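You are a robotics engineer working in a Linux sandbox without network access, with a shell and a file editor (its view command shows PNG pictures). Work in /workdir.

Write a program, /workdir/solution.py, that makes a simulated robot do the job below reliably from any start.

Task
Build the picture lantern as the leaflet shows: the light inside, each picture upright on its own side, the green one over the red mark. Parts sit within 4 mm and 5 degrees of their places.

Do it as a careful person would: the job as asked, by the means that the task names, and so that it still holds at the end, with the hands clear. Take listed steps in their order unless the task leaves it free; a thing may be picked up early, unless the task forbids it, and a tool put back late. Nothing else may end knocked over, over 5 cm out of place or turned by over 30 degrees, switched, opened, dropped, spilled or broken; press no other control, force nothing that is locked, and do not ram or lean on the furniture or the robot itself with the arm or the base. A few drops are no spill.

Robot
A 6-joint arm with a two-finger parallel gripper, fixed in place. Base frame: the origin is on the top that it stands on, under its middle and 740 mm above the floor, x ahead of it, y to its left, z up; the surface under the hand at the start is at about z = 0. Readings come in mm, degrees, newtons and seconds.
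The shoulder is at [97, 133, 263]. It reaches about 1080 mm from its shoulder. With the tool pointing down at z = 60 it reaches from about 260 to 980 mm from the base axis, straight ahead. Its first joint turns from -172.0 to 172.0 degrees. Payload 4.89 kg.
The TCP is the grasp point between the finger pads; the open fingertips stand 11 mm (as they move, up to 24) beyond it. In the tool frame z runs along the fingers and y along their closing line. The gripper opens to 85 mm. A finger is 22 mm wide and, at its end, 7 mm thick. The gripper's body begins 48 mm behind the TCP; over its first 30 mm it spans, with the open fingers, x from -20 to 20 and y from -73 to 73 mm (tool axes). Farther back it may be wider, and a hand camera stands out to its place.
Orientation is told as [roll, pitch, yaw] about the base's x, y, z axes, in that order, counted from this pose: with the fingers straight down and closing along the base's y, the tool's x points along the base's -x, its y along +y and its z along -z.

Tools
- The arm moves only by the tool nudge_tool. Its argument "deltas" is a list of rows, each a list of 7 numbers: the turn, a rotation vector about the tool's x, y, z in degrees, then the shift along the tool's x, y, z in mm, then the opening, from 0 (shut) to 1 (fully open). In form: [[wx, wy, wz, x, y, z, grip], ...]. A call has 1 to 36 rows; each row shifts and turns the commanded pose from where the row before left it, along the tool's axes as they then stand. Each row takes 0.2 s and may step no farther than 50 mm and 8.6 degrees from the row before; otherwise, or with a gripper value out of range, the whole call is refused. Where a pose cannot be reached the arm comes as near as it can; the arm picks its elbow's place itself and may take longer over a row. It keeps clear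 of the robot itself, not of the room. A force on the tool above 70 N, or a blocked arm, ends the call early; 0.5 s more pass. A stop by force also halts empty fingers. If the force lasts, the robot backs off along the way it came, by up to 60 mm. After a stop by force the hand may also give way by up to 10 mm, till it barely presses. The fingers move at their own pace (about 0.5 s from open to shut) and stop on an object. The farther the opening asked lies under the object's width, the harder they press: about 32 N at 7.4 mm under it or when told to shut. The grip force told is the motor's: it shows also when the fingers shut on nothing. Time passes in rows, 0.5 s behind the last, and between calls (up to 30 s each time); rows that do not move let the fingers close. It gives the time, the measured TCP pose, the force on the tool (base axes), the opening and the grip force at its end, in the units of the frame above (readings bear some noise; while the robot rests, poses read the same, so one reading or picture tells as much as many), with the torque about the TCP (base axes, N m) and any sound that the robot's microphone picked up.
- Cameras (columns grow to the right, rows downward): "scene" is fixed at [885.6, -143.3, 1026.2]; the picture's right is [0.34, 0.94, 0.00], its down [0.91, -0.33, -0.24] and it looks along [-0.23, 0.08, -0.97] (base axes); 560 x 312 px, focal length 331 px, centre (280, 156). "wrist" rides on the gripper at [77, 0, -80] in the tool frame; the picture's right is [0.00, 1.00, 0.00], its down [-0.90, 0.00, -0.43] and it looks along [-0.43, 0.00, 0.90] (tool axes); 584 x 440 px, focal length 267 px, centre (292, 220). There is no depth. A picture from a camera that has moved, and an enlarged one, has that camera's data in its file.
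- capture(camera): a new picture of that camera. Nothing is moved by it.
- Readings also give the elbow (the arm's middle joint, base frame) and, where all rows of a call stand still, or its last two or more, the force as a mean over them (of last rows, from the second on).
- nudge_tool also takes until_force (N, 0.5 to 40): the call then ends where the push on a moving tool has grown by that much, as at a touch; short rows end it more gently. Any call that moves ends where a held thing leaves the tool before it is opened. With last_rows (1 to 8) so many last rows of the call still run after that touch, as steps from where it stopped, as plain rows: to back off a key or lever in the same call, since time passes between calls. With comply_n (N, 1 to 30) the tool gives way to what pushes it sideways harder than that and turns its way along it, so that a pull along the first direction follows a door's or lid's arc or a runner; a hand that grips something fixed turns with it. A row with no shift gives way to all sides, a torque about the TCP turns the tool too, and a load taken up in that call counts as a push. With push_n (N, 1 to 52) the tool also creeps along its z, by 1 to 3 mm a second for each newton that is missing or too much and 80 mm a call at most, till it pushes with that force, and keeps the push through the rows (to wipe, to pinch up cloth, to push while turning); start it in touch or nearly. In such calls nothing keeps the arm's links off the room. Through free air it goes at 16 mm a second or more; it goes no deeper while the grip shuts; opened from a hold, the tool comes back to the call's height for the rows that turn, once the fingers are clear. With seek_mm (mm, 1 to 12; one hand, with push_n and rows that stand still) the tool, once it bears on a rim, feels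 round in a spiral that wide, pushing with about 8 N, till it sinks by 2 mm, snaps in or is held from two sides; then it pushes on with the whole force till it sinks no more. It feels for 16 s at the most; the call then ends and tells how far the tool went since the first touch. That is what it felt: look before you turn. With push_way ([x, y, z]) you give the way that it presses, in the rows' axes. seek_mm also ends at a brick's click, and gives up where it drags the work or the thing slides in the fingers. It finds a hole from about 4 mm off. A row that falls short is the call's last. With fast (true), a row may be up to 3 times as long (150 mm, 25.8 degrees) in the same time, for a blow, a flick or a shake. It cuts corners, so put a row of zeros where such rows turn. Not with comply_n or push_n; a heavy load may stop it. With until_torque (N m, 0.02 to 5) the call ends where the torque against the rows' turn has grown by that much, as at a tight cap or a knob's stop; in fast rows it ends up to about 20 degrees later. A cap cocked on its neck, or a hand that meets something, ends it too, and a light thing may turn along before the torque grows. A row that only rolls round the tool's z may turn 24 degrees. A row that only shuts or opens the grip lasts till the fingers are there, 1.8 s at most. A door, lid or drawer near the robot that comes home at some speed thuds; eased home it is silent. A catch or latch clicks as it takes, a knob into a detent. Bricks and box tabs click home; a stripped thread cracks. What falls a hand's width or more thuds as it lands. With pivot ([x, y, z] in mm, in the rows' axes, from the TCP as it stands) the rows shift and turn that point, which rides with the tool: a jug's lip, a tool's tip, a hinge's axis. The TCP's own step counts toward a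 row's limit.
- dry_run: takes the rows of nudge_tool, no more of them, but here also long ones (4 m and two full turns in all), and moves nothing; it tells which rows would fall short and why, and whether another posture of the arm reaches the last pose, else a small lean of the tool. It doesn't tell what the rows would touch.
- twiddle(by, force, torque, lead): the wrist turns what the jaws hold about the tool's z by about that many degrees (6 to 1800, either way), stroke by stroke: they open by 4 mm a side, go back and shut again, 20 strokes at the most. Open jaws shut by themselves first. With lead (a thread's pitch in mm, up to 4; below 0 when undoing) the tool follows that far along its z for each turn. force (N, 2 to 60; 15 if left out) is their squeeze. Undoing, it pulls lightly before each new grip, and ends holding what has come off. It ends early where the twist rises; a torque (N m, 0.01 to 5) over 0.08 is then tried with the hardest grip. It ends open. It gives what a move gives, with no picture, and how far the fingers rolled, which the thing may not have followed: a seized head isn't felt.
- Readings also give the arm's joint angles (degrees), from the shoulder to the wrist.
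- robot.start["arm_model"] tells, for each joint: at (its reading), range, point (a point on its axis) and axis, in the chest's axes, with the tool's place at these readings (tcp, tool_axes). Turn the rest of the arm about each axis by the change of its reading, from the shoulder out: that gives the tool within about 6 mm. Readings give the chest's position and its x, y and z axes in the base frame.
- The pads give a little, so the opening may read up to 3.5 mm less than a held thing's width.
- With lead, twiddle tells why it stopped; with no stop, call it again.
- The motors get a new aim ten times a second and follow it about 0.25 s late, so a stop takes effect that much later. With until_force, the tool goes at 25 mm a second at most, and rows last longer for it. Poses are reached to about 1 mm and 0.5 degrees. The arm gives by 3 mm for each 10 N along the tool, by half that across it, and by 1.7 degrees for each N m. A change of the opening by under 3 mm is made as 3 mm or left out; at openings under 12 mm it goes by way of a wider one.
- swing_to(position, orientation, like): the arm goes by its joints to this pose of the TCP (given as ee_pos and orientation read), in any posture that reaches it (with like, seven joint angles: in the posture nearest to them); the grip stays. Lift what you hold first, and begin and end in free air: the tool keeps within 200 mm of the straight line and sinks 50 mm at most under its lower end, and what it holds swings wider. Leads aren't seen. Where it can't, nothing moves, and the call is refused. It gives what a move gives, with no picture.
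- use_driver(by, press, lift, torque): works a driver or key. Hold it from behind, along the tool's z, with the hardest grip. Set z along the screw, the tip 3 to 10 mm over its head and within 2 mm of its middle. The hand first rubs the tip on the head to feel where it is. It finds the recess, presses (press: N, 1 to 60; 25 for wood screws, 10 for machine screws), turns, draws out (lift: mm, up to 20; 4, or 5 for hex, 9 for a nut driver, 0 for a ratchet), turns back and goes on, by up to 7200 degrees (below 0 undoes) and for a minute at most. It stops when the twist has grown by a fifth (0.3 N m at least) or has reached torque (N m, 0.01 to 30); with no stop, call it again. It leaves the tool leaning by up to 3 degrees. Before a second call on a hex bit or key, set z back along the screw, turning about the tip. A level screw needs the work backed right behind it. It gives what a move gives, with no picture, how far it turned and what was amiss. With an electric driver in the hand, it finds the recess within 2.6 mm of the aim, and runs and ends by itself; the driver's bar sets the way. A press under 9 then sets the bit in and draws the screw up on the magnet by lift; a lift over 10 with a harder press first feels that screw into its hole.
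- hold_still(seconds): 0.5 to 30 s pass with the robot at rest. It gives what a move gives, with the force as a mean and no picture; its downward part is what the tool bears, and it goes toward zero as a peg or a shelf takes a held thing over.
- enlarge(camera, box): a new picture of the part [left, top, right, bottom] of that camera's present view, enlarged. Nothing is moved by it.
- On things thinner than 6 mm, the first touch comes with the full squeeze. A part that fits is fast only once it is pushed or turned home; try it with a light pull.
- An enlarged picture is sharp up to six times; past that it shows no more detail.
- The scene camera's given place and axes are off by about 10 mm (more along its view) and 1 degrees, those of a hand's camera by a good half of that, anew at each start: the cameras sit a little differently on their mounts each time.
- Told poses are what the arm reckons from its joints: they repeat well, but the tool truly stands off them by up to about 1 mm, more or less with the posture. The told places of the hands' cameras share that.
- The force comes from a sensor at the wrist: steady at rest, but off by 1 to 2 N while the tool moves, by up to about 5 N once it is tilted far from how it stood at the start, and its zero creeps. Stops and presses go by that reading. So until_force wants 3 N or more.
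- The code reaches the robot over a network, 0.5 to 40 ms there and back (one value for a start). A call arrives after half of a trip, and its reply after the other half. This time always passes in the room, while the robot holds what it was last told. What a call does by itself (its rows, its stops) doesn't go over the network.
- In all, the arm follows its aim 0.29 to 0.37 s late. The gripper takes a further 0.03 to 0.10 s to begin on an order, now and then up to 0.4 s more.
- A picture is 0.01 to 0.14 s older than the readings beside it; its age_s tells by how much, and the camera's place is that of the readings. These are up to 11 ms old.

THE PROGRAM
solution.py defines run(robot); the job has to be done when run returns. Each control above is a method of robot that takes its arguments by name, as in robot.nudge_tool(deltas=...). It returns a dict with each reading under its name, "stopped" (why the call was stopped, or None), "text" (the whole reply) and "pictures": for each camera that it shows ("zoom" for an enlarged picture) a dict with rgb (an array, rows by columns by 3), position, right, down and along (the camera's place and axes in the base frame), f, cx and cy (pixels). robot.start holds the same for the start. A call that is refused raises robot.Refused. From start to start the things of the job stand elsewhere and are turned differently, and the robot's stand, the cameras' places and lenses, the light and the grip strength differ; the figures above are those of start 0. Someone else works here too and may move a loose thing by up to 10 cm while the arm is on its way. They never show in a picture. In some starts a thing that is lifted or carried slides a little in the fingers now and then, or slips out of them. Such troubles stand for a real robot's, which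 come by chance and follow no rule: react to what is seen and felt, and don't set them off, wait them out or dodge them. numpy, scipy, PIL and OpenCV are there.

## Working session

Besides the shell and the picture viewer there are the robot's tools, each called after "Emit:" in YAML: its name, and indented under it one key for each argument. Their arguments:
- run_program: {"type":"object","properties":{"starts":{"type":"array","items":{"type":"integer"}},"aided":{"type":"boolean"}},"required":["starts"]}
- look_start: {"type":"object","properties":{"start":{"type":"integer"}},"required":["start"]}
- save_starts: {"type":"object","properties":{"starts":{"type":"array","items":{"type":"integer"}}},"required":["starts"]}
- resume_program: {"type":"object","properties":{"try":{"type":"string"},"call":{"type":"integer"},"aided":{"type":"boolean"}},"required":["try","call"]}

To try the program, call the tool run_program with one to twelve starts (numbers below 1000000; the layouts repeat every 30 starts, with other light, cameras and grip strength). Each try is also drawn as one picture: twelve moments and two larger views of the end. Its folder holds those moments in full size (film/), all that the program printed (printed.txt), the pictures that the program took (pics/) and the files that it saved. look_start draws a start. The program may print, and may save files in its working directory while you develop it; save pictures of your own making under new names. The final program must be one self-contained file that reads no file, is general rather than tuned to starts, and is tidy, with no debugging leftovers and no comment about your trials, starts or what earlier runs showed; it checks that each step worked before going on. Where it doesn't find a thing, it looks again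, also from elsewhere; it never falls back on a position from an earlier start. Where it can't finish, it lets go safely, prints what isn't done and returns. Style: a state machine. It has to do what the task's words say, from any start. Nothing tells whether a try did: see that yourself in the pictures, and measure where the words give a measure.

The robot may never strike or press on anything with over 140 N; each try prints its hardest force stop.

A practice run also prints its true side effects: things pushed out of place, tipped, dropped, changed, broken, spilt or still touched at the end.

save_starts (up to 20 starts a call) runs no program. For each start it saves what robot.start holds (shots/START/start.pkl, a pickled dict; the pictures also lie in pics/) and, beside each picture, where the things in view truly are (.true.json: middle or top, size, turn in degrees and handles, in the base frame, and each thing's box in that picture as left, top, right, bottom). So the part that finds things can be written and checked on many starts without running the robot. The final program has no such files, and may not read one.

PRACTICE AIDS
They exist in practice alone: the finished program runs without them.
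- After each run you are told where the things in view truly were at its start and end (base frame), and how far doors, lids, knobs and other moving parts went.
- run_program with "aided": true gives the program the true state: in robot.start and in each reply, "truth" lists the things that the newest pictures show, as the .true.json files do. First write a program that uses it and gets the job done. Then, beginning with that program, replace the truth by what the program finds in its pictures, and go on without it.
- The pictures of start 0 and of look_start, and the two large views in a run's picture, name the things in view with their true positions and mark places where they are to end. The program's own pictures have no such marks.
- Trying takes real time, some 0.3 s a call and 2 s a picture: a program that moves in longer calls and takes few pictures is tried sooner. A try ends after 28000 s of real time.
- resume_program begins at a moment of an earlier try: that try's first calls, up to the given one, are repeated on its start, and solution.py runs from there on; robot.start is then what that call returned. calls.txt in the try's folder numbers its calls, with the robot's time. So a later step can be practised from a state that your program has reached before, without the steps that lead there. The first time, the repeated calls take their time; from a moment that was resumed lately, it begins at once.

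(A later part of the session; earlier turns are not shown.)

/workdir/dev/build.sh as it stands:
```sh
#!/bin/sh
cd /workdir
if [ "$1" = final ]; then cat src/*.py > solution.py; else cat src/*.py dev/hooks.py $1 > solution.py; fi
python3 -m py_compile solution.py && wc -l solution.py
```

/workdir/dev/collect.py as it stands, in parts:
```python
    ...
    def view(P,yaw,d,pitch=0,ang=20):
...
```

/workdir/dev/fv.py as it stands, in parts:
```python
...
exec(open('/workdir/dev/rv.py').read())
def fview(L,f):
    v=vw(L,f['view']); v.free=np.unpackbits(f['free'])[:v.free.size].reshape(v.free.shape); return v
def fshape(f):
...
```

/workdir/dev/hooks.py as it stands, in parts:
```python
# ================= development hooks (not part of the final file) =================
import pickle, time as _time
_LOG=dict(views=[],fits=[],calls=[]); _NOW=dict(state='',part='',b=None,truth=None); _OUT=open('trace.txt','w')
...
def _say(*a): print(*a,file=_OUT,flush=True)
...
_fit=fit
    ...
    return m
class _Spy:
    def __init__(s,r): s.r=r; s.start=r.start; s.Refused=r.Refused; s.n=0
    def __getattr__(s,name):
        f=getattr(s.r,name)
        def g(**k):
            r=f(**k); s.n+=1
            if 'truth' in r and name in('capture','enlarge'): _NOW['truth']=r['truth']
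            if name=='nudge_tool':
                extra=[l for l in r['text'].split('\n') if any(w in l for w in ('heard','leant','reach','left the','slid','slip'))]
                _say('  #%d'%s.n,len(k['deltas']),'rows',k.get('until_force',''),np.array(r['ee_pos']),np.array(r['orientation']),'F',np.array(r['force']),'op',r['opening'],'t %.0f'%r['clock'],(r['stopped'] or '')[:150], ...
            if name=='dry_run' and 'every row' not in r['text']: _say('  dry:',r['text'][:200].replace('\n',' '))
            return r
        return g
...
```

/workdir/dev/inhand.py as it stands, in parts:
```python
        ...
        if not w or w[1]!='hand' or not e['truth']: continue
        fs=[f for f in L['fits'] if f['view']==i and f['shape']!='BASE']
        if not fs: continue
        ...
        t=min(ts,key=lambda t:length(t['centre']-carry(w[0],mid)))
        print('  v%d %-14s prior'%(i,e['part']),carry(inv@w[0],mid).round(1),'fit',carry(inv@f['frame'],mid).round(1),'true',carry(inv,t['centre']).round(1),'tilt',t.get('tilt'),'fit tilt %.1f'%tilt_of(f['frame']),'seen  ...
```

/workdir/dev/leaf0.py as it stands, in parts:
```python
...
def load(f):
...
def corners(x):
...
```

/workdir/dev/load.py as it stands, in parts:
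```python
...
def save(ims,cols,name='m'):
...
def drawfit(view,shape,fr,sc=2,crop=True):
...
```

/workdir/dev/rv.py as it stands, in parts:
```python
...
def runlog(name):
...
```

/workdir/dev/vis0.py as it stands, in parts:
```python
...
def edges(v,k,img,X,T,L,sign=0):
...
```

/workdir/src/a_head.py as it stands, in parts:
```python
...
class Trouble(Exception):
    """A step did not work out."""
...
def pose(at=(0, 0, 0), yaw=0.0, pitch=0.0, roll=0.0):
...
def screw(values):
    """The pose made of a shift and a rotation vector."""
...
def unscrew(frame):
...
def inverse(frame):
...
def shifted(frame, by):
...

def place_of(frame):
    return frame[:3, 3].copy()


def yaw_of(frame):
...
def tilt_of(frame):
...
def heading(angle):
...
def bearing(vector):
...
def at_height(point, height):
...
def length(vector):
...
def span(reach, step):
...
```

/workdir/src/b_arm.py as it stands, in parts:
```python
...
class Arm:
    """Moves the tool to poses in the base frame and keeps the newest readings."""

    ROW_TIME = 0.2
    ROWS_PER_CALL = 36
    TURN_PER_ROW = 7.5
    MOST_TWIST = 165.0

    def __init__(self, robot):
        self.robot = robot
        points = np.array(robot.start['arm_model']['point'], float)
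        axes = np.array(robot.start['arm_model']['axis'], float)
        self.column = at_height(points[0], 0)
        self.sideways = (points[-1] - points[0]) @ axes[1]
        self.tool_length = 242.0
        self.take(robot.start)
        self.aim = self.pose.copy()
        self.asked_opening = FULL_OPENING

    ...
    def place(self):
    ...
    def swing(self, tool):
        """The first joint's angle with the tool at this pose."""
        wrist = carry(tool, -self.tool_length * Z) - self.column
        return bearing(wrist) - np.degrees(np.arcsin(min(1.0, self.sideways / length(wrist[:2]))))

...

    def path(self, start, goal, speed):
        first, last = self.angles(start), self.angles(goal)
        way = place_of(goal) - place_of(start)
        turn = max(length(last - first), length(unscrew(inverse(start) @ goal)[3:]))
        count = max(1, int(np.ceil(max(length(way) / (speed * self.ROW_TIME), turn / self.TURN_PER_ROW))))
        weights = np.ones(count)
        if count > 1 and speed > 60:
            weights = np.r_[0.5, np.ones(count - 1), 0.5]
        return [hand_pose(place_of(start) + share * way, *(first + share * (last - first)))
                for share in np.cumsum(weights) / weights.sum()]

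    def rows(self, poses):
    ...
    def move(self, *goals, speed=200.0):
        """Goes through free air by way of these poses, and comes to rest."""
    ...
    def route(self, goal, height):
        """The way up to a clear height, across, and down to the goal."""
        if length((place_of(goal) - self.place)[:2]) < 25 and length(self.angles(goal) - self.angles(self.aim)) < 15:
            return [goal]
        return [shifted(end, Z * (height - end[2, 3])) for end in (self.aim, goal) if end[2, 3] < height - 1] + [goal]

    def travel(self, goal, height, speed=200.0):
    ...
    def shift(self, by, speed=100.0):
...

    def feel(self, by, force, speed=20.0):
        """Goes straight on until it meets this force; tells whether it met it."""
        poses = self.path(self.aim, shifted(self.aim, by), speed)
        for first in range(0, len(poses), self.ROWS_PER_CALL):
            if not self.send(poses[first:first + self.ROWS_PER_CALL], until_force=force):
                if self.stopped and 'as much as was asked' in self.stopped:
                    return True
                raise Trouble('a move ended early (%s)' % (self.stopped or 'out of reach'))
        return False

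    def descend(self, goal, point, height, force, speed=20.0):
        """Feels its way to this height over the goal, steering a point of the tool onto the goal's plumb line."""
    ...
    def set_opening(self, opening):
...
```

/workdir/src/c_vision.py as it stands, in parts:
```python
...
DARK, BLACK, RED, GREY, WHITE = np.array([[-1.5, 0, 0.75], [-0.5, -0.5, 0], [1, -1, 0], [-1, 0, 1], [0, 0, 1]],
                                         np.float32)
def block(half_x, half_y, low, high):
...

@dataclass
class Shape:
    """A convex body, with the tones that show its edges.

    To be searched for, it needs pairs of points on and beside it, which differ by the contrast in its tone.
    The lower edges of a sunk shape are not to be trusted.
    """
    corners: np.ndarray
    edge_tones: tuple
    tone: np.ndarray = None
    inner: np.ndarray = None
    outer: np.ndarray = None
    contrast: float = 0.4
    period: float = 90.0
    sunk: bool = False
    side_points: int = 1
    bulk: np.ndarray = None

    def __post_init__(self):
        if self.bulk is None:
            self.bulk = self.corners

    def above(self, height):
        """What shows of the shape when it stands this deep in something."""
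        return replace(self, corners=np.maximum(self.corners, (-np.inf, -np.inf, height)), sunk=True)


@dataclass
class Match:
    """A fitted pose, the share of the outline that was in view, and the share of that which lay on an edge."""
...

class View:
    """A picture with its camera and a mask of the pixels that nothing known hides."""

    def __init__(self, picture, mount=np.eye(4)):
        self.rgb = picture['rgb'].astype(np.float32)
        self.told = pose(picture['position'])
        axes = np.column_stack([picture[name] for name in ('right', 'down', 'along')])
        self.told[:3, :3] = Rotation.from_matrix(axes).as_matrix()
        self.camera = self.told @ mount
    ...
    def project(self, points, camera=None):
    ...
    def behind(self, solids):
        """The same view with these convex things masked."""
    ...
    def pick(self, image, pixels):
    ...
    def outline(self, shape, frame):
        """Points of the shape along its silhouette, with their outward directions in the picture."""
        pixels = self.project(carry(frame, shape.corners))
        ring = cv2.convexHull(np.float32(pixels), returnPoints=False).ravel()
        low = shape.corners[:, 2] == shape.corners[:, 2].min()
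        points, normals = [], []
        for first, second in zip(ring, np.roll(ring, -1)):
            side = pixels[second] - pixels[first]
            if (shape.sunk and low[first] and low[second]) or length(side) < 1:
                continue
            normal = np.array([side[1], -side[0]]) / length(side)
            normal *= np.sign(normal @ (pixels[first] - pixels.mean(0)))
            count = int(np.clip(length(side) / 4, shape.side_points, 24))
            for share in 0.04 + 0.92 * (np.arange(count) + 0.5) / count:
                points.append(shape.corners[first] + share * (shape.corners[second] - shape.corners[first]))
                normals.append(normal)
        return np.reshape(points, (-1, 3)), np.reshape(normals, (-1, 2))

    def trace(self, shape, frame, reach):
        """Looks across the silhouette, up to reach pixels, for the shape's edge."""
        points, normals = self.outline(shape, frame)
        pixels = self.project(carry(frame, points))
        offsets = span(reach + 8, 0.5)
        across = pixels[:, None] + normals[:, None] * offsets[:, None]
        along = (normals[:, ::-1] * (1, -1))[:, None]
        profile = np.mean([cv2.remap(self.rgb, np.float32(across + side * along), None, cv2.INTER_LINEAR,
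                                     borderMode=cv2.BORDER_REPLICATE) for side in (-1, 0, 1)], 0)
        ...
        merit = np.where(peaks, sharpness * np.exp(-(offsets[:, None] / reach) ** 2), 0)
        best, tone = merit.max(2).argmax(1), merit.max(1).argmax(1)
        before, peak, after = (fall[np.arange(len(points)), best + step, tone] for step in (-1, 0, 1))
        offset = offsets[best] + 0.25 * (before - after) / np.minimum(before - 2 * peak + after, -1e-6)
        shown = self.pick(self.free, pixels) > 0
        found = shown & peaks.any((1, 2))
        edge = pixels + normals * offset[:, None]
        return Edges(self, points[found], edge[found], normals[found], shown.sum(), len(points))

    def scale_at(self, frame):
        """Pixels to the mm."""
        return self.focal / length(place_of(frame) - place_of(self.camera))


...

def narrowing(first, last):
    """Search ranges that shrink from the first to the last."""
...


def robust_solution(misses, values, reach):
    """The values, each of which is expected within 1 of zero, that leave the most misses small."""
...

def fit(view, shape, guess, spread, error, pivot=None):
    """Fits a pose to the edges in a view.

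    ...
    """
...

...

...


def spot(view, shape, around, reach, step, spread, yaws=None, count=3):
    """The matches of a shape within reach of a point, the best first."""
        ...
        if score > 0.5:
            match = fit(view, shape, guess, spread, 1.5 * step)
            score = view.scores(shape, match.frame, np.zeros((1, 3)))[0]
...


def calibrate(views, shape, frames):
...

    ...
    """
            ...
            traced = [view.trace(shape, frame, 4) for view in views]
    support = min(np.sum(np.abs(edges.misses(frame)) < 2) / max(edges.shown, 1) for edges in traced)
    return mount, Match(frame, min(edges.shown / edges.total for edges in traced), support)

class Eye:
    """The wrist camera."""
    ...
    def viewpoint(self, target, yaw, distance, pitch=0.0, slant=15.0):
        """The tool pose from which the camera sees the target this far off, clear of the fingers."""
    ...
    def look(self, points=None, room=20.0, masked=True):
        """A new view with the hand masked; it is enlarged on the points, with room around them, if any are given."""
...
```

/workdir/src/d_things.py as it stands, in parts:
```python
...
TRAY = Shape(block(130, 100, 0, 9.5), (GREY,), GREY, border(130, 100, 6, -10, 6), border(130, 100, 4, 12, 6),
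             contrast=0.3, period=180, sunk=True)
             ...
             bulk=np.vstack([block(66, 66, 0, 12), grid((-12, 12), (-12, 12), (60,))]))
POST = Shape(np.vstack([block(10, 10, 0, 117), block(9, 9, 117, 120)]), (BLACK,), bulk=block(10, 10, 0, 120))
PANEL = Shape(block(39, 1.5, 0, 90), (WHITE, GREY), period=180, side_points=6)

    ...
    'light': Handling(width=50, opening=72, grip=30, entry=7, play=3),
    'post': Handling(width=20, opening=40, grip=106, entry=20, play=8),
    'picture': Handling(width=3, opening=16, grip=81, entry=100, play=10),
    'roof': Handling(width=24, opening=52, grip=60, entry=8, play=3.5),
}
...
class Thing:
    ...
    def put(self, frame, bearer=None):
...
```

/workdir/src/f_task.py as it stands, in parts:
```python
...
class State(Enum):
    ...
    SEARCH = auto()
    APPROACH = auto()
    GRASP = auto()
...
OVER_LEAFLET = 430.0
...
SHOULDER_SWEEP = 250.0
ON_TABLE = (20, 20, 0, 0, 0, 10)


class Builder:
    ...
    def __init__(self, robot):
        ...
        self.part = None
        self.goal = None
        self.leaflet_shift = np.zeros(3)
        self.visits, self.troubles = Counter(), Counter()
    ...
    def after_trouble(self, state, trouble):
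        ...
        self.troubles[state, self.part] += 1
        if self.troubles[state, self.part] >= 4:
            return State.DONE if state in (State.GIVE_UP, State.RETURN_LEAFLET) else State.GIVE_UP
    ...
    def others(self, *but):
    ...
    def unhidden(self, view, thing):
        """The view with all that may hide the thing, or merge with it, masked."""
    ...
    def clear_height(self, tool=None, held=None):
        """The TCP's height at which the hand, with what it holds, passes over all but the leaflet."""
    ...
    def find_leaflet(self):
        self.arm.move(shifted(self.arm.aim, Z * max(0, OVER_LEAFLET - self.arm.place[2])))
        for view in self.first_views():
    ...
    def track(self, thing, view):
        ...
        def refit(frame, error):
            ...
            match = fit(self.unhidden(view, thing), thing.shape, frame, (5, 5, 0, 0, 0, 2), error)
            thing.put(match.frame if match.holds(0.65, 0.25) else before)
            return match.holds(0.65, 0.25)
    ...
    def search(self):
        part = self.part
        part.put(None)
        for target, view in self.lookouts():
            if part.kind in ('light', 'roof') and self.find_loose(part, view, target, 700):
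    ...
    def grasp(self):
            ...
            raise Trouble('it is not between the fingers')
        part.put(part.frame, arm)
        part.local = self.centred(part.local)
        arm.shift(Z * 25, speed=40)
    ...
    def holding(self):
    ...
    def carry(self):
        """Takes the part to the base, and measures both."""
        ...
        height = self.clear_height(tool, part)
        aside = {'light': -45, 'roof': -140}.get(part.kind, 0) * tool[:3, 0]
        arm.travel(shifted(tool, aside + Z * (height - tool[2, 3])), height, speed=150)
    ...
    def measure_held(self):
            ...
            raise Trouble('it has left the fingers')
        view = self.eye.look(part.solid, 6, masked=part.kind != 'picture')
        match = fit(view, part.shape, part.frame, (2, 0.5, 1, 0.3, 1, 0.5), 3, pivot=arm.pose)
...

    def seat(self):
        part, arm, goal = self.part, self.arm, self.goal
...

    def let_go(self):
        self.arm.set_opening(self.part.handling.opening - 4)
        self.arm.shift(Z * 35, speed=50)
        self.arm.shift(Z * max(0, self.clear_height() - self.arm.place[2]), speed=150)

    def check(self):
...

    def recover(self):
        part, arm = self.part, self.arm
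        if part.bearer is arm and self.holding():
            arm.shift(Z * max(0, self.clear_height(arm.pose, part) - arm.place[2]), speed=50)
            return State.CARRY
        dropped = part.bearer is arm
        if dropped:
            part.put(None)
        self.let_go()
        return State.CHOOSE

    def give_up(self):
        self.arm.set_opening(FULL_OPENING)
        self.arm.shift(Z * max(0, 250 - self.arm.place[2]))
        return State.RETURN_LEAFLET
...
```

```bash
cd /workdir && python3 - <<'EOF'
p='src/c_vision.py'; s=open(p).read()
s=s.replace('''        return replace(self, corners=np.maximum(self.corners, (-np.inf, -np.inf, height)), sunk=True)
''','''        return replace(self, corners=np.maximum(self.corners, (-np.inf, -np.inf, height)), sunk=True)

    def at(self, frame):
        return replace(self, corners=carry(frame, self.corners))
''')
old=s[s.index('@dataclass\nclass Match:'):s.index('class View:')]
new='''@dataclass
class Match:
    """A fitted pose, the share of the outline that was in view, and the share of that which lay on an edge."""
    frame: np.ndarray
    seen: float
    support: float
    strain: float = 0.0

    def holds(self, support=0.6, seen=0.4):
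        return self.support >= support and self.seen >= seen

    @property
    def merit(self):
        return self.support - 0.015 * self.strain


'''
s=s.replace(old,new)
s=s.replace("low = shape.corners[:, 2] == shape.corners[:, 2].min()","low = shape.corners[:, 2] < shape.corners[:, 2].min() + 0.1")
old=s[s.index('        shown = self.pick(self.free, pixels) > 0'):s.index('    def scale_at(')]
new='''        shown = self.pick(self.free, pixels) > 0
        found = shown & peaks.any((1, 2))
        edge = pixels + normals * offset[:, None]
        facing = np.rint(np.arctan2(*normals.T) * 2 / np.pi).astype(int) % 4
        return Edges(self, points[found], edge[found], normals[found], facing[found],
                     np.bincount(facing[shown], minlength=4), len(points))

'''
s=s.replace(old,new)
old=s[s.index('@dataclass\nclass Edges:'):s.index('def narrowing(')]
new='''@dataclass
class Edges:
    """Points of a shape and the edge pixels found for them in one view.

    facing tells to which of the picture's four sides each is turned; shown counts the points in view by side.
    """
    view: View
    points: np.ndarray
    pixels: np.ndarray
    normals: np.ndarray
    facing: np.ndarray
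    shown: np.ndarray
    total: int

    def misses(self, frame, camera=None):
        return ((self.view.project(carry(frame, self.points), camera) - self.pixels) * self.normals).sum(1)


def judge(traced, frame, slack):
    """The Match for a pose; the outline's short sides weigh about as much as its long ones."""
    shown = sum(edges.shown for edges in traced)
    hits = sum(np.bincount(edges.facing[np.abs(edges.misses(frame)) < slack], minlength=4) for edges in traced)
    weights = np.minimum(shown, 8)
    support = weights @ (hits / np.maximum(shown, 1)) / max(weights.sum(), 1)
    return Match(frame, shown.sum() / max(sum(edges.total for edges in traced), 1), support)


'''
s=s.replace(old,new)
old=s[s.index('def fit(view'):s.index('def spot(')]
new='''def fit(sights, guess, spread, error, pivot=None):
    """Fits a pose to the edges in pairs of a view and a shape.

    spread gives the freedom of its three shifts and three turns about the pivot, error how far off
    the outline may lie at first.
    """
    pivot = guess if pivot is None else pivot
    spread, rest = np.asarray(spread, float), inverse(pivot) @ guess
    free = np.eye(6)[spread > 0] * spread

    def frame_for(values):
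        return pivot @ screw(values @ free) @ rest

    def misses(values):
        frame = frame_for(values)
        return np.concatenate([edges.misses(frame) for edges in traced])

    values = np.zeros(len(free))
    scale = max(view.scale_at(guess @ pose(shape.corners.mean(0))) for view, shape in sights)
    slack = max(1.5, 0.6 * scale)
    for reach in narrowing(error * scale, 1.6 * slack):
        traced = [view.trace(shape, frame_for(values), reach) for view, shape in sights]
        values = robust_solution(misses, values, reach)
    return replace(judge(traced, frame_for(values), slack), strain=values @ values)


def best(matches):
    return max(matches, key=lambda match: match.merit)


'''
s=s.replace(old,new)
s=s.replace("match = fit(view, shape, guess, spread, 1.5 * step)","match = fit([(view, shape)], guess, spread, 1.5 * step)")
old=s[s.index('    support = min(np.sum(np.abs(edges.misses(frame)) < 2)'):s.index('class Eye:')]
new='''    return mount, min((judge([edges], frame, 2) for edges in traced), key=lambda match: match.support)


'''
s=s.replace(old,new)
s=s.replace("best, tone = merit.max(2).argmax(1), merit.max(1).argmax(1)","step, tone = merit.max(2).argmax(1), merit.max(1).argmax(1)")
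s=s.replace("best + step, tone] for step in (-1, 0, 1))","step + by, tone] for by in (-1, 0, 1))")
s=s.replace("offset = offsets[best] +","offset = offsets[step] +")
s=s.replace('''        points, normals = self.outline(shape, frame)
        pixels = self.project(carry(frame, points))
        offsets''','''        points, normals = self.outline(shape, frame)
        pixels = self.project(carry(frame, points))
        offsets''')
open(p,'w').write(s)

p='src/b_arm.py'; s=open(p).read()
s=s.replace('''    MOST_TWIST = 165.0
''','''    MOST_TWIST = 165.0
    TOOL_LENGTH = 242.0
    WRIST_OFFSET = 100.0
    STRETCH = 808.0  # of upper arm and forearm, with the elbow still a little bent
''')
s=s.replace('''        self.column = at_height(points[0], 0)
''','''        self.shoulder = points[0] + robot.start['chest position']
''')
s=s.replace("        self.tool_length = 242.0\n","")
s=s.replace("wrist = carry(tool, -self.tool_length * Z) - self.column","wrist = carry(tool, -self.TOOL_LENGTH * Z) - self.shoulder")
s=s.replace('''    def path(self, start''','''    def drawn_in(self, tool):
        """The pose, moved towards the shoulder as far as it takes to reach it."""
        wrist = carry(tool, -self.TOOL_LENGTH * Z) - self.shoulder
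        limit = np.hypot(np.sqrt(self.STRETCH ** 2 - wrist[2] ** 2) + self.WRIST_OFFSET, self.sideways)
        return shifted(tool, -heading(bearing(wrist)) * max(0, length(wrist[:2]) - limit))

    def path(self, start''')
s=s.replace("        return [shifted(end, Z * (height - end[2, 3])) for end in (self.aim, goal) if end[2, 3] < height - 1] + [goal]",
"        return [self.drawn_in(lifted(end, height)) for end in (self.aim, goal) if end[2, 3] < height - 1] + [goal]")
s=s.replace('''    def feel(self''','''    def rise(self, height, speed=150.0):
        if self.aim[2, 3] < height - 1:
            self.move(self.drawn_in(lifted(self.aim, height)), speed=speed)

    def feel(self''')
open(p,'w').write(s)
p='src/a_head.py'; s=open(p).read()
s=s.replace('''def place_of(frame)''','''def lifted(frame, height):
    return shifted(frame, Z * (height - frame[2, 3]))


def place_of(frame)''')
open(p,'w').write(s)
EOF
python3 -c "
import pickle; st=pickle.load(open('/workdir/shots/0/start.pkl','rb')); print(list(st))"; grep -n "column\|fit(" src/f_task.py
```

```text
['stopped', 'text', 'clock', 'ee_pos', 'orientation', 'force', 'torque', 'opening', 'gripper_force', 'joint angles', 'elbow', 'chest position', 'chest axes', 'pictures', 'arm_model']
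159:            if np.linalg.norm((upper_part + distance * away - self.arm.column)[:, :2], axis=1).min() > SHOULDER_SWEEP:
238:        frame = fit(view, TRAY, frame, ON_TABLE, 5).frame
266:        def refit(frame, error):
269:            match = fit(self.unhidden(view, thing), thing.shape, frame, (5, 5, 0, 0, 0, 2), error)
273:        if refit(thing.frame, 4):
277:        return any(refit(frame, 10) for _, frame in view.search(thing.shape, place_of(thing.frame), 130, 6, yaws))
344:            match = fit(self.unhidden(view, part), part.shape.above(16), part.frame, (1.5, 1.5, 0.3, 0.5, 0.5, 1), 2)
347:            match = fit(self.unhidden(view, part), part.shape, part.frame, (5, 5, 3, 0, 0, 3 * (part.kind == 'roof')), 7)
420:        match = fit(view, part.shape, part.frame, (2, 0.5, 1, 0.3, 1, 0.5), 3, pivot=arm.pose)
452:        match = fit(view, shape, seat, (2, 2, 2, 1, 1, 1), 3)
```

```bash
cd /workdir && python3 - <<'EOF'
p='src/f_task.py'; s=open(p).read()
s=s.replace("self.arm.column","self.arm.shoulder")
s=s.replace("frame = fit(view, TRAY, frame, ON_TABLE, 5).frame","frame = fit([(view, TRAY)], frame, ON_TABLE, 5).frame")
s=s.replace("match = fit(self.unhidden(view, thing), thing.shape, frame, (5, 5, 0, 0, 0, 2), error)",
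"""sights = [(self.unhidden(view, thing), thing.shape)]
            sights += [(view.behind(other.solid for other in self.others(post)), POST.above(20).at(post.local))
                       for post in posts]
            match = fit(sights, frame, (5, 5, 0, 0, 0, 2), error)""")
s=s.replace('''        def refit(frame, error):
''','''        posts = [part for part in self.parts if part.kind == 'post' and part.bearer is self.base]
        if thing is not self.base or len(posts) < 4:
            posts = []

        def refit(frame, error):
''')
s=s.replace("match.holds(0.65, 0.25)","match.holds(0.6, 0.15)")
s=s.replace("match = fit(self.unhidden(view, part), part.shape.above(16), part.frame, (1.5, 1.5, 0.3, 0.5, 0.5, 1), 2)",
"""sights = [(self.unhidden(view, part), part.shape.above(16))]
            match = best(fit(sights, part.frame @ pose(roll=lean), (1.5, 1.5, 0.3, 1, 0.5, 1), 2)
                         for lean in (span(5, 1.7) if part.kind == 'picture' else (0,)))""")
s=s.replace("match = fit(self.unhidden(view, part), part.shape, part.frame, (5, 5, 3, 0, 0, 3 * (part.kind == 'roof')), 7)",
"match = fit([(self.unhidden(view, part), part.shape)], part.frame, (5, 5, 3, 0, 0, 3 * (part.kind == 'roof')), 7)")
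old=s[s.index("        view = self.eye.look(part.solid, 6, masked"):s.index("    def seat(self):")]
new='''        view = self.eye.look(np.vstack([part.solid, part.solid - 25 * Z]), 6, masked=part.kind != 'picture')
        match = best(fit([(view, part.shape)], shifted(part.frame, -slide * Z), (1.5, 1, 2, 0.5, 1, 0.5), 3, pivot=arm.pose)
                     for slide in np.arange(0, 28, 4))
        if match.holds(0.6, 0.2):
            part.put(match.frame, arm)

'''
s=s.replace(old,new)
s=s.replace("match = fit(view, shape, seat, (2, 2, 2, 1, 1, 1), 3)","match = fit([(view, shape)], seat, (2, 2, 2, 1, 1, 1), 3)")
s=s.replace("'roof': -140}","'roof': -128}")
s=s.replace("        self.arm.shift(Z * max(0, self.clear_height() - self.arm.place[2]), speed=150)\n","        self.arm.rise(self.clear_height())\n")
old=s[s.index("    def recover(self):"):s.index("    def give_up(self):")]
new='''    def recover(self):
        part, arm = self.part, self.arm
        if part.bearer is arm and self.holding():
            arm.rise(self.clear_height(arm.pose, part), speed=50)
            return State.CARRY
        if part.bearer is arm:
            part.put(self.origin, self.tray if part.kind in ('post', 'picture') else None)
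            self.eye.look()
        arm.set_opening(part.handling.opening)
        arm.rise(self.clear_height(), speed=50)
        return State.CHOOSE

'''
s=s.replace(old,new)
s=s.replace("        part.put(part.frame, arm)\n        part.local = self.centred","        self.origin = part.frame\n        part.put(part.frame, arm)\n        part.local = self.centred")
s=s.replace("        self.goal = None\n","        self.goal = self.origin = None\n")
s=s.replace("self.arm.move(shifted(self.arm.aim, Z * max(0, OVER_LEAFLET - self.arm.place[2])))","self.arm.rise(OVER_LEAFLET)")
s=s.replace("self.arm.shift(Z * max(0, 250 - self.arm.place[2]))","self.arm.rise(250)")
s=s.replace('''        part.put(None)
        for target''','''        if part.kind in ('post', 'picture'):
            self.eye.look()
            for turn in (0, 90):
                try:
                    self.arm.travel(self.arm.drawn_in(self.eye.viewpoint(place_of(part.frame), yaw_of(self.tray.frame)+turn, 330)), 250)
                    self.eye.look(part.solid, 100)
                except Trouble:
                    pass
            return State.GIVE_UP
        part.put(None)
        for target''')
open(p,'w').write(s)
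p='src/d_things.py'; s=open(p).read()
s=s.replace("opening=52, grip=60","opening=52, grip=63")
open(p,'w').write(s)
p='dev/hooks.py'; s=open(p).read()
old=s[s.index("def fit(view"):s.index("class _Spy")]
new='''def _name(shape): return next((n for n,v in globals().items() if isinstance(v,Shape) and v.bulk is shape.bulk),'?')
_QUIET=[0]
def _line(m):
    f=m.info; piv=f['pivot'] if f['pivot'] is not None else f['guess']
    _say('    fit v%d %s seen %.2f sup %.2f str %.0f d'%(f['view'],f['shape'],m.seen,m.support,m.strain),unscrew(inverse(piv)@m.frame@inverse(f['guess'])@piv),'at',place_of(m.frame),'yaw %.1f tilt %.1f'%(yaw_of(m.frame),tilt_of(m.frame)))
    _LOG['fits'].append(f)
def fit(sights,guess,spread,error,pivot=None):
    m=_fit(sights,guess,spread,error,pivot); view,shape=sights[0]
    m.info=dict(view=view.id,shape=_name(shape),guess=guess,spread=spread,error=error,low=shape.corners[:,2].min(),pivot=pivot,frame=m.frame,seen=m.seen,support=m.support,
        free=zlib.compress(np.packbits(view.free).tobytes()),
        sights=[(v.id,zlib.compress(np.packbits(v.free).tobytes()),dict(vars(sh))) for v,sh in sights])
    if not _QUIET[0]: _line(m)
    return m
_best=best
def best(matches):
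    _QUIET[0]+=1; ms=list(matches); _QUIET[0]-=1
    m=_best(ms)
    if not _QUIET[0] and hasattr(m,'info'): _line(m); _say('      merits',' '.join('%.2f'%x.merit for x in ms[:16]))
    return m
'''
s=s.replace(old,new).replace("import pickle, time as _time","import pickle, zlib, time as _time")
open(p,'w').write(s)
p='dev/fv.py'; s=open(p).read()
s=s.replace("v.free=np.unpackbits(f['free'])","v.free=np.unpackbits(np.frombuffer(zlib.decompress(f['free']),np.uint8) if isinstance(f['free'],bytes) else f['free'])")
s=s.replace("def fview","import zlib\ndef fview")
open(p,'w').write(s)
p='dev/inhand.py'; s=open(p).read()
s=s.replace("f['shape']!='BASE'","f['shape'] not in ('BASE','LEAFLET')")
open(p,'w').write(s)
EOF
cat > dev/t9.py <<'EOF'
exec(open('/workdir/dev/fv.py').read())
for r in ('013_start30','013_start37','013_start49','013_start55'):
    L=runlog(r)
    for f in L['fits']:
        e=L['views'][f['view']]; v=fview(L,f); sh=fshape(f)
        if f['pivot'] is not None:
            ms=[fit([(v,sh)],shifted(f['guess'],-s*Z),(1.5,1,2,0.5,1,0.5),3,pivot=f['pivot']) for s in np.arange(0,28,4)]
            m=best(ms); print(r[4:],f['view'],e['part'][:6],place_of(inverse(f['pivot'])@m.frame).round(1),'tilt %.1f'%tilt_of(m.frame),' '.join('%.2f'%x.merit for x in ms))
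        elif e['state']=='APPROACH' and f['shape']=='PANEL':
            ms=[fit([(v,sh)],f['guess']@pose(roll=l),(1.5,1.5,.3,1,.5,1),2) for l in span(5,1.7)]
            m=best(ms); print('   rack',f['view'],unscrew(inverse(f['guess'])@m.frame).round(1),' '.join('%.2f'%x.merit for x in ms))
EOF
python3 dev/t9.py
```

```text
start30 16 light [-0.6 -0.3 31.8] tilt 1.4 0.93 0.93 0.83 0.43 0.44 0.39 0.34
start30 20 post 1 [  0.7   1.1 117.4] tilt 0.0 0.52 0.63 0.88 0.91 0.82 0.74 0.70
start30 22 post 1 [  0.5   1.2 116.7] tilt 0.5 0.59 0.62 0.88 0.89 0.82 0.74 0.69
start30 24 post 1 [  0.6   0.5 116.6] tilt 0.4 0.63 0.65 0.91 0.91 0.84 0.74 0.71
start30 26 post 1 [ -0.8   0.5 120.1] tilt 2.3 0.66 0.67 0.65 0.85 0.66 0.52 0.48
start37 13 light [ 0.5 -0.7 31.6] tilt 0.6 0.79 0.78 0.11 0.51 0.49 0.39 0.27
start37 17 post 1 [ -0.2   0.8 106.5] tilt 0.8 0.84 0.76 0.64 0.59 0.42 0.54 0.52
start37 21 post 2 [ -1.8  -0.3 105. ] tilt 0.9 0.91 0.75 0.61 0.55 0.54 0.49 0.52
start37 25 post 3 [ -0.3  -1.7 106.8] tilt 0.6 0.73 0.70 0.48 0.51 0.32 0.30 0.38
start37 29 post 4 [ -1.7  -0.2 105.2] tilt 1.0 0.90 0.75 0.59 0.62 0.51 0.54 0.52
   rack 31 [ 0.3 -0.   0.   1.5 -0.   0. ] 0.04 0.10 0.34 0.44 1.00 0.56 0.20
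start37 33 blue p [16.9  1.  78.9] tilt 0.4 0.76 0.63 0.57 0.48 0.39 0.38 0.58
   rack 35 [ 0.4  0.1  0.   2.3 -0.   0. ] 0.12 0.23 0.09 0.84 0.90 0.89 0.13
start37 37 orange [14.5  0.  78.8] tilt 0.3 0.72 0.56 0.46 0.40 0.42 0.35 0.57
   rack 39 [ 0.2 -0.3  0.   0.1 -0.   0.1] 0.20 0.28 0.90 0.94 0.90 0.29 0.07
start49 14 light [ 2.  -0.3 30.8] tilt 2.4 0.81 0.65 0.22 0.45 0.54 0.51 0.36
start49 18 post 1 [ -2.8   2.1 105.8] tilt 0.7 0.76 0.69 0.48 0.51 0.31 0.41 0.39
start49 22 post 2 [ -4.2  -0.6 106. ] tilt 1.1 0.86 0.75 0.63 0.52 0.52 0.52 0.48
start49 26 post 3 [ -1.8  -0.1 106.4] tilt 0.7 0.85 0.81 0.65 0.55 0.42 0.55 0.54
start49 30 post 4 [ -1.3   0.7 105.6] tilt 0.3 0.84 0.79 0.57 0.56 0.45 0.53 0.51
   rack 32 [ 0.3 -0.1  0.  -0.1  0.  -0. ] 0.06 0.07 0.98 1.00 0.98 0.13 0.11
start49 34 blue p [-1.8  1.  80.2] tilt 1.3 0.86 0.40 0.42 0.44 0.44 0.41 0.39
   rack 36 [ 0.3 -0.1 -0.   1.5  0.  -0.2] 0.23 0.32 0.24 0.87 0.88 0.84 0.10
start49 38 orange [-1.3 -0.7 80.7] tilt 0.7 0.90 0.69 0.67 0.53 0.55 0.48 0.44
   rack 40 [ 0.2 -0.2 -0.  -0.1  0.   0. ] 0.14 0.12 0.96 1.00 0.96 0.27 0.03
start49 42 yellow [-1.8  1.6 84.2] tilt 0.8 0.60 0.62 0.58 0.45 0.38 0.33 0.39
   rack 44 [ 0.1  0.1  0.  -0.1  0.  -0.1] 0.01 0.34 0.97 1.00 0.96 -0.00 0.06
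start49 46 green  [ 0.5  0.4 80.8] tilt 0.3 0.92 0.69 0.67 0.62 0.38 0.30 0.36
start55 19 light [-0.5 -0.8 31.4] tilt 1.7 0.87 0.86 0.32 0.44 0.48 0.44 0.13
start55 23 post 1 [ -0.3   0.5 105.6] tilt 0.9 0.84 0.77 0.56 0.60 0.58 0.39 0.50
start55 27 post 2 [ -3.5  -0.1 107. ] tilt 1.7 0.71 0.57 0.55 0.59 0.53 0.38 0.36
start55 31 post 3 [ -2.2  -1.4 104.9] tilt 0.9 0.83 0.76 0.45 0.46 0.44 0.37 0.47
start55 35 post 4 [ -1.6  -1.5 105. ] tilt 0.9 0.79 0.71 0.49 0.56 0.35 0.33 0.46
   rack 37 [ 0.4  0.   0.   0.1  0.  -0.1] 0.16 0.25 0.75 0.79 0.68 0.09 0.09
start55 39 blue p [-0.1  1.5 80.4] tilt 0.3 0.83 0.61 0.61 0.56 0.40 0.40 0.31
   rack 41 [0.6 0.4 0.  3.2 0.1 0.1] 0.15 0.20 0.27 0.03 0.78 0.80 0.22
```

```bash
cd /workdir && python3 - <<'EOF'
exec(open('/workdir/dev/fv.py').read())
ims=[]
for r,vid,sl in (('013_start30',20,12),('013_start30',20,16),('013_start49',22,0),('013_start49',42,0)):
    L=runlog(r); f=[f for f in L['fits'] if f['view']==vid][0]; v=fview(L,f); sh=fshape(f)
    m=fit([(v,sh)],shifted(f['guess'],-sl*Z),(1.5,1,2,0.5,1,0.5),3,pivot=f['pivot'])
    print(unscrew(inverse(f['pivot'])@m.frame@inverse(f['guess'])@f['pivot']),m.support,m.strain, unscrew(L['views'][vid]['mount']))
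    ims.append(drawfit(v,sh,m.frame,2,False)[:,380:800])
save(ims,4)
EOF
```

```text
[ 0.13  1.1  11.36 -0.02  0.25  0.11] 0.9303977272727273 1.4098835018107623 [ 0.11  9.45 -4.01 -0.16 -0.01 -0.4 ]
[ 0.57  1.2  15.75  0.05 -0.69 -0.07] 0.8505434782608696 2.1939483461154894 [ 0.11  9.45 -4.01 -0.16 -0.01 -0.4 ]
[-1.34 -0.51 -0.22  0.07 -1.05  0.01] 0.8979166666666667 2.1948736562808167 [ 0.22 -0.91  7.4  -0.33  0.53 -0.43]
[ 0.09  1.76 -0.69  0.19 -0.32  0.53] 0.6666666666666667 4.553897943614743 [ 0.22 -0.91  7.4  -0.33  0.53 -0.43]
```

View /workdir/dev/m.png

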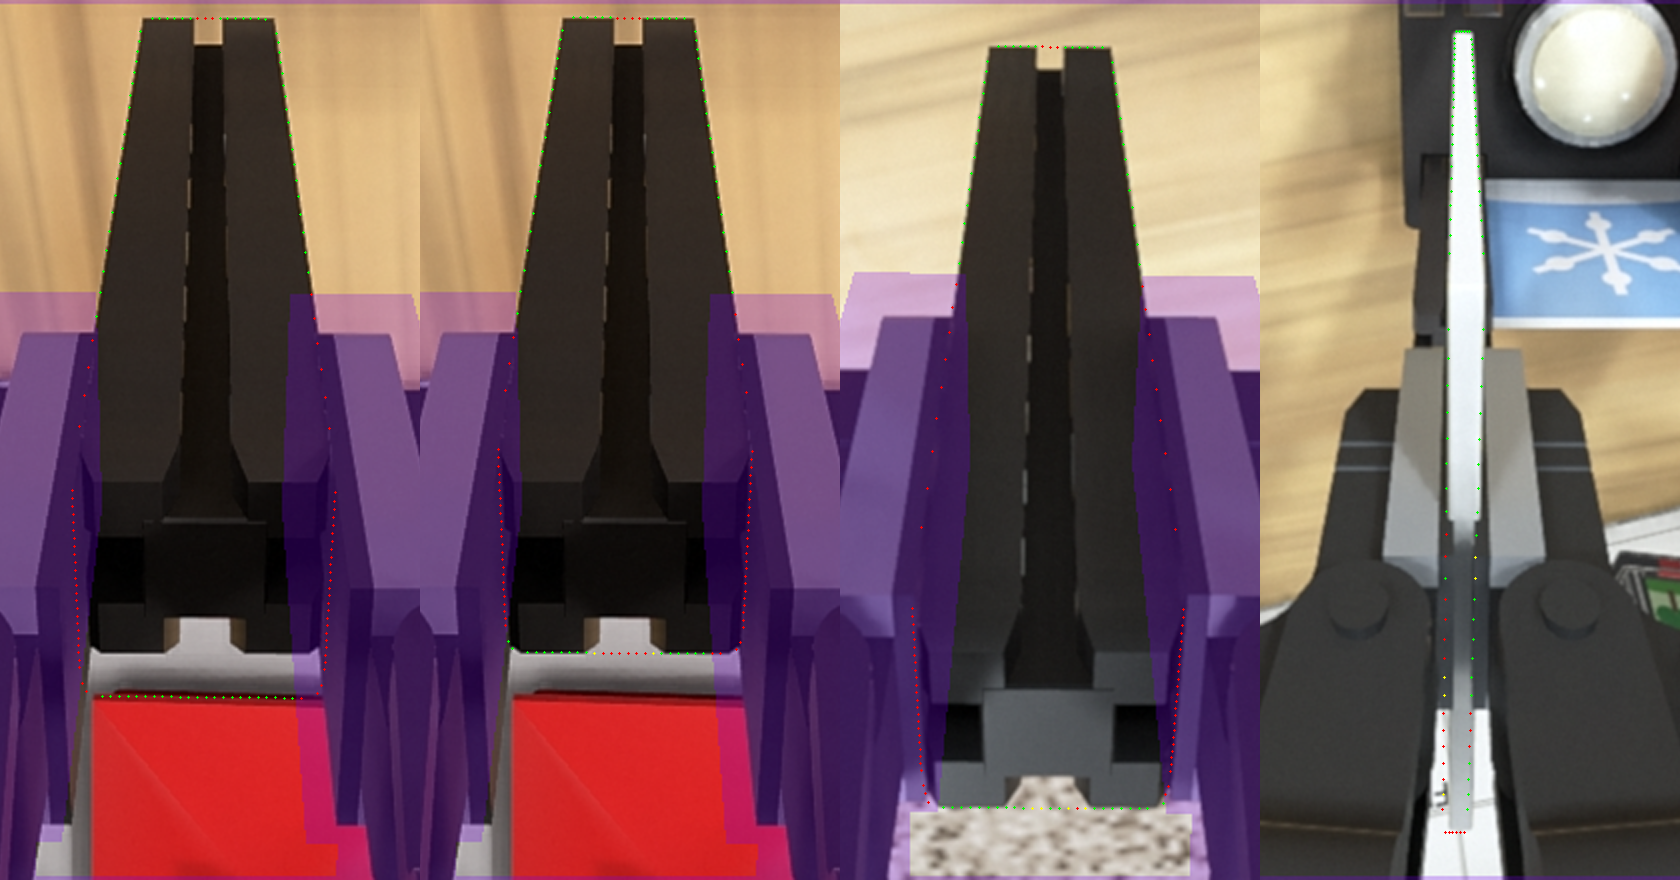

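```bash
cd /workdir && python3 - <<'EOF'
p='src/c_vision.py'; s=open(p).read()
s=s.replace('''    side_points: int = 1
    bulk: np.ndarray = None
''','''    side_points: int = 1
    grooved: bool = False
    offset: tuple = (0, 0, 0)
    bulk: np.ndarray = None
''')
s=s.replace('''
    def at(self, frame):
        return replace(self, corners=carry(frame, self.corners))
''','')
s=s.replace("        pixels = self.project(carry(frame, shape.corners))\n        ring","        pixels = self.project(carry(frame, shape.corners + shape.offset))\n        ring")
s=s.replace('''        return np.reshape(points, (-1, 3)), np.reshape(normals, (-1, 2))
''','''        points, normals = np.reshape(points, (-1, 3)), np.reshape(normals, (-1, 2))
        if shape.grooved:
            aside = np.abs(points[:, :2]).min(1)
            points[aside < 1.7, :2] = np.clip(points[aside < 1.7, :2], -5, 5)
            plain = (aside < 1.7) | (aside > 4)
            points, normals = points[plain], normals[plain]
        return points + shape.offset, normals
''')
old=s[s.index('def judge('):s.index('def narrowing(')]
new='''def judge(traced, frame, slack):
    """The Match for a pose; the outline's short sides weigh about as much as its long ones."""
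    shown = sum(edges.shown for edges in traced)
    facing = np.concatenate([edges.facing for edges in traced])
    misses = np.concatenate([edges.misses(frame) for edges in traced]) / slack
    weights = (np.minimum(shown, 8) / np.maximum(shown, 1))[facing] / max(np.minimum(shown, 8).sum(), 1)
    seen = shown.sum() / max(sum(edges.total for edges in traced), 1)
    return Match(frame, seen, support=weights @ (np.abs(misses) < 1), merit=weights @ (1 / (1 + 4 * misses ** 2)))


'''
s=s.replace(old,new)
s=s.replace('''    strain: float = 0.0
''','''    merit: float
''')
s=s.replace('''
    @property
    def merit(self):
        return self.support - 0.015 * self.strain
''','')
s=s.replace("    return replace(judge(traced, frame_for(values), slack), strain=values @ values)\n","    match = judge(traced, frame_for(values), slack)\n    return replace(match, merit=match.merit - 0.01 * values @ values)\n")
s=s.replace('"""A fitted pose, the share of the outline that was in view, and the share of that which lay on an edge."""','''"""A fitted pose, the share of its outline that was in view, and the share of that which lay on an edge.

    The merit ranks it among others.
    """''')
open(p,'w').write(s)
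p='src/d_things.py'; s=open(p).read()
s=s.replace("(BLACK,), bulk=block(10, 10, 0, 120))","(BLACK,), grooved=True,\n             bulk=block(10, 10, 0, 120))")
s=s.replace("(WHITE, GREY), period=180","(WHITE, GREY, 0.5 * BLACK), period=180")
open(p,'w').write(s)
p='src/f_task.py'; s=open(p).read()
s=s.replace("POST.above(20).at(post.local))\n","replace(POST.above(20), offset=place_of(post.seat)))\n")
open(p,'w').write(s)
p='dev/hooks.py'; s=open(p).read()
s=s.replace("str %.0f d'%(f['view'],f['shape'],m.seen,m.support,m.strain)","mer %.2f d'%(f['view'],f['shape'],m.seen,m.support,m.merit)")
open(p,'w').write(s)
EOF
python3 dev/t9.py
```

```text
start30 16 light [-0.4 -0.3 31.5] tilt 1.7 0.73 0.70 0.63 0.38 0.40 0.35 0.25
start30 20 post 1 [ -0.5   1.1 121.8] tilt 0.9 0.42 0.58 0.70 0.72 0.81 0.58 0.55
start30 22 post 1 [ -0.9   1.1 121.9] tilt 0.6 0.41 0.58 0.70 0.70 0.78 0.55 0.52
start30 24 post 1 [ -1.    0.4 121.9] tilt 0.8 0.45 0.59 0.71 0.71 0.78 0.72 0.54
start30 26 post 1 [ -0.8   0.5 122.2] tilt 2.1 0.48 0.55 0.63 0.68 0.69 0.43 0.43
start37 13 light [ 0.5 -0.7 31.6] tilt 0.6 0.59 0.58 0.08 0.46 0.44 0.36 0.20
start37 17 post 1 [ -0.1   0.8 106.6] tilt 0.6 0.76 0.55 0.40 0.41 0.35 0.39 0.39
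start37 21 post 2 [ -1.8  -0.3 105.1] tilt 0.8 0.80 0.60 0.43 0.51 0.51 0.38 0.39
start37 25 post 3 [ -0.3  -1.8 106.9] tilt 0.5 0.69 0.52 0.44 0.38 0.29 0.37 0.34
start37 29 post 4 [ -1.6  -0.2 105.3] tilt 0.9 0.78 0.60 0.49 0.43 0.43 0.43 0.42
   rack 31 [ 0.3 -0.   0.   1.5 -0.   0. ] 0.11 0.18 0.28 0.47 0.94 0.41 0.15
start37 33 blue p [16.9  1.  79. ] tilt 0.4 0.74 0.70 0.66 0.50 0.37 0.39 0.50
   rack 35 [ 0.4  0.1  0.   2.3 -0.   0. ] 0.12 0.24 0.31 0.42 0.87 0.86 0.12
start37 37 orange [14.5  0.  78.8] tilt 0.2 0.73 0.51 0.50 0.37 0.33 0.36 0.48
   rack 39 [ 0.2 -0.3  0.   0.1 -0.   0.1] 0.15 0.31 0.47 0.88 0.85 0.17 0.08
start49 14 light [ 2.  -0.3 30.8] tilt 2.4 0.58 0.56 0.14 0.40 0.42 0.38 0.28
start49 18 post 1 [ -2.7   2.2 105.8] tilt 0.6 0.73 0.57 0.37 0.37 0.28 0.31 0.30
start49 22 post 2 [ -4.2  -0.7 106.1] tilt 1.0 0.77 0.65 0.35 0.45 0.47 0.36 0.36
start49 26 post 3 [ -1.7  -0.1 106.5] tilt 0.6 0.77 0.64 0.44 0.38 0.36 0.42 0.40
start49 30 post 4 [ -1.2   0.7 105.7] tilt 0.2 0.79 0.65 0.45 0.41 0.41 0.39 0.38
   rack 32 [ 0.3 -1.   0.1 -0.8  0.  -0.3] 0.08 0.10 0.90 0.79 0.87 0.11 0.08
start49 34 blue p [-1.8  1.  80.2] tilt 1.3 0.77 0.35 0.34 0.45 0.37 0.62 0.36
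   rack 36 [ 0.3 -0.1 -0.   1.5  0.  -0.2] 0.14 0.21 0.25 0.36 0.76 0.18 0.11
start49 38 orange [-1.3 -0.7 80.7] tilt 0.7 0.84 0.59 0.53 0.46 0.48 0.40 0.51
   rack 40 [ 0.2 -0.2 -0.  -0.1  0.   0. ] 0.08 0.11 0.20 0.95 0.91 0.13 0.08
start49 42 yellow [-0.9  1.5 80.3] tilt 0.3 0.58 0.54 0.55 0.44 0.40 0.28 0.33
   rack 44 [ 0.1  0.1  0.  -0.1  0.  -0.1] 0.06 0.10 0.94 0.97 0.91 0.11 0.07
start49 46 green  [ 0.5  0.4 80.8] tilt 0.2 0.82 0.57 0.52 0.46 0.48 0.54 0.61
start55 19 light [-0.5 -0.8 31.4] tilt 1.7 0.61 0.61 0.31 0.40 0.41 0.35 0.09
start55 23 post 1 [ -0.2   0.5 105.7] tilt 0.8 0.77 0.60 0.39 0.45 0.37 0.32 0.31
start55 27 post 2 [ -4.6  -0.2 110.1] tilt 2.2 0.64 0.64 0.40 0.42 0.48 0.31 0.29
start55 31 post 3 [ -2.1  -1.4 105. ] tilt 0.8 0.78 0.64 0.39 0.39 0.33 0.31 0.35
start55 35 post 4 [ -1.6  -1.5 105.1] tilt 0.8 0.76 0.63 0.41 0.38 0.30 0.30 0.34
   rack 37 [ 0.4  0.   0.   0.1  0.  -0.1] 0.14 0.33 0.45 0.70 0.58 0.12 0.12
start55 39 blue p [-0.1  1.5 80.4] tilt 0.3 0.81 0.59 0.56 0.54 0.37 0.36 0.44
   rack 41 [0.6 0.4 0.  3.2 0.1 0.1] 0.12 0.27 0.24 0.25 0.32 0.77 0.10
```

```bash
cd /workdir && cat > dev/seats.py <<'EOF'
import sys,re,numpy as np,glob
for r in sys.argv[1:]:
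  for d in sorted(glob.glob('/workdir/runs/%s*'%r)):
    lines=open(d+'/trace.txt').read().split('\n'); out=[]
    for i,l in enumerate(lines):
        if l.startswith('SEAT'):
            j=i+1; rows=[]
            while lines[j].startswith('  '): 
                if re.match(r'  #\d+ \d+ rows \d',lines[j]): rows.append(lines[j])
                j+=1
            if not rows: continue
            v=[np.array(x.split(),float) for x in re.findall(r'\[([-\d. ]+)\]',rows[-1])]
            yaw=np.radians(v[1][2]); fx=-(v[2][0]*np.cos(yaw)+v[2][1]*np.sin(yaw)); fy=-v[2][0]*np.sin(yaw)+v[2][1]*np.cos(yaw)
            out.append('%s z%.0f(%.0f,%.0f)%s%s'%(l.split()[1][:2],v[0][2],fx,fy,'' if 'stopped' in rows[-1] else '~','!' if '!!' in lines[j-1] else ''))
    print(d.split('/')[-1],' '.join(out))
EOF
python3 dev/seats.py 013
```

```text
013_start30 li z56(1,2)~ po z128(-1,-1)! po z128(-1,-1)! po z147(-0,0)! po z147(0,0)!
013_start37 li z56(-0,-1) po z112(-2,-3)~ po z111(0,-1)~ po z113(-2,2)~ po z112(-1,-1)~ bl z108(0,-0) or z107(1,-1)
013_start49 li z56(0,-1) po z112(-1,1) po z112(-1,2)~ po z112(-2,1)~ po z112(-0,-1) bl z108(-0,-0) or z108(-1,-0) ye z107(1,1) gr z108(-0,-1)
013_start55 li z56(-1,-0) po z112(-0,1) po z113(-0,-0) po z111(1,-0)~ po z112(0,1)~ bl z107(1,-0)
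```

```bash
cd /workdir && python3 - <<'EOF'
p='src/f_task.py'; s=open(p).read()
old=s[s.index("    def seat(self):"):s.index("    def let_go(self):")]
new='''    def seat(self):
        """Feels the part down into its seat; after a miss it aims a little to one side."""
        part, arm = self.part, self.arm
        goal = self.goal @ pose(SEAT_AIMS[self.troubles[State.SEAT, part] % len(SEAT_AIMS)])
        foot, entry = place_of(part.local), part.handling.entry
        arm.move(lifted(goal, arm.place[2]), speed=100)
        for height, force, speed in ((entry + 16, 6, 50), (entry + 6, 6, 20), (entry - 4, 6, 10)):
            if arm.descend(goal, foot, height, force, speed):
                break
        else:
            arm.feel(-Z * (entry + 2), 9, speed=15)
        short = (carry(arm.pose, foot) - carry(goal, foot))[2]
        slid = length(foot) - part.handling.grip
        if not self.holding() or short < -3.5 or (short > 3.5 and short + slid > part.handling.play):
            raise Trouble('it stopped %.0f mm over its seat' % short)
        part.put(part.frame)
        self.let_go()
        return State.CHECK

'''
s=s.replace(old,new)
s=s.replace("ON_TABLE = (20, 20, 0, 0, 0, 10)\n","ON_TABLE = (20, 20, 0, 0, 0, 10)\nSEAT_AIMS = [0 * X, 0 * X, 1.5 * X, -1.5 * X, 1.5 * Y, -1.5 * Y, 3 * X, -3 * X]\n")
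s=s.replace("if self.troubles[state, self.part] >= 4:","if self.troubles[state, self.part] >= (len(SEAT_AIMS) if state is State.SEAT else 4):")
s=s.replace('''        match = best(fit([(view, part.shape)], shifted(part.frame, -slide * Z), (1.5, 1, 2, 0.5, 1, 0.5), 3, pivot=arm.pose)
                     for slide in np.arange(0, 28, 4))
''','''        matches = [fit([(view, part.shape)], shifted(part.frame, -slide * Z), (1.5, 1, 2, 0.5, 1, 0.5), 3, pivot=arm.pose)
                   for slide in np.arange(0, 28, 4)]
        matches[0].merit += 0.04
        match = best(matches)
''')
open(p,'w').write(s)
p='src/d_things.py'; s=open(p).read()
s=s.replace("entry=20, play=8","entry=20, play=16").replace("entry=100, play=10","entry=100, play=25")
open(p,'w').write(s)
p='dev/hooks.py'; s=open(p).read()
s=s.replace("    if not _QUIET[0]: _line(m)\n    return m","    if not _QUIET[0] and pivot is None: _line(m)\n    return m")
open(p,'w').write(s)
EOF
dev/build.sh
```

```text
1297 solution.py
```

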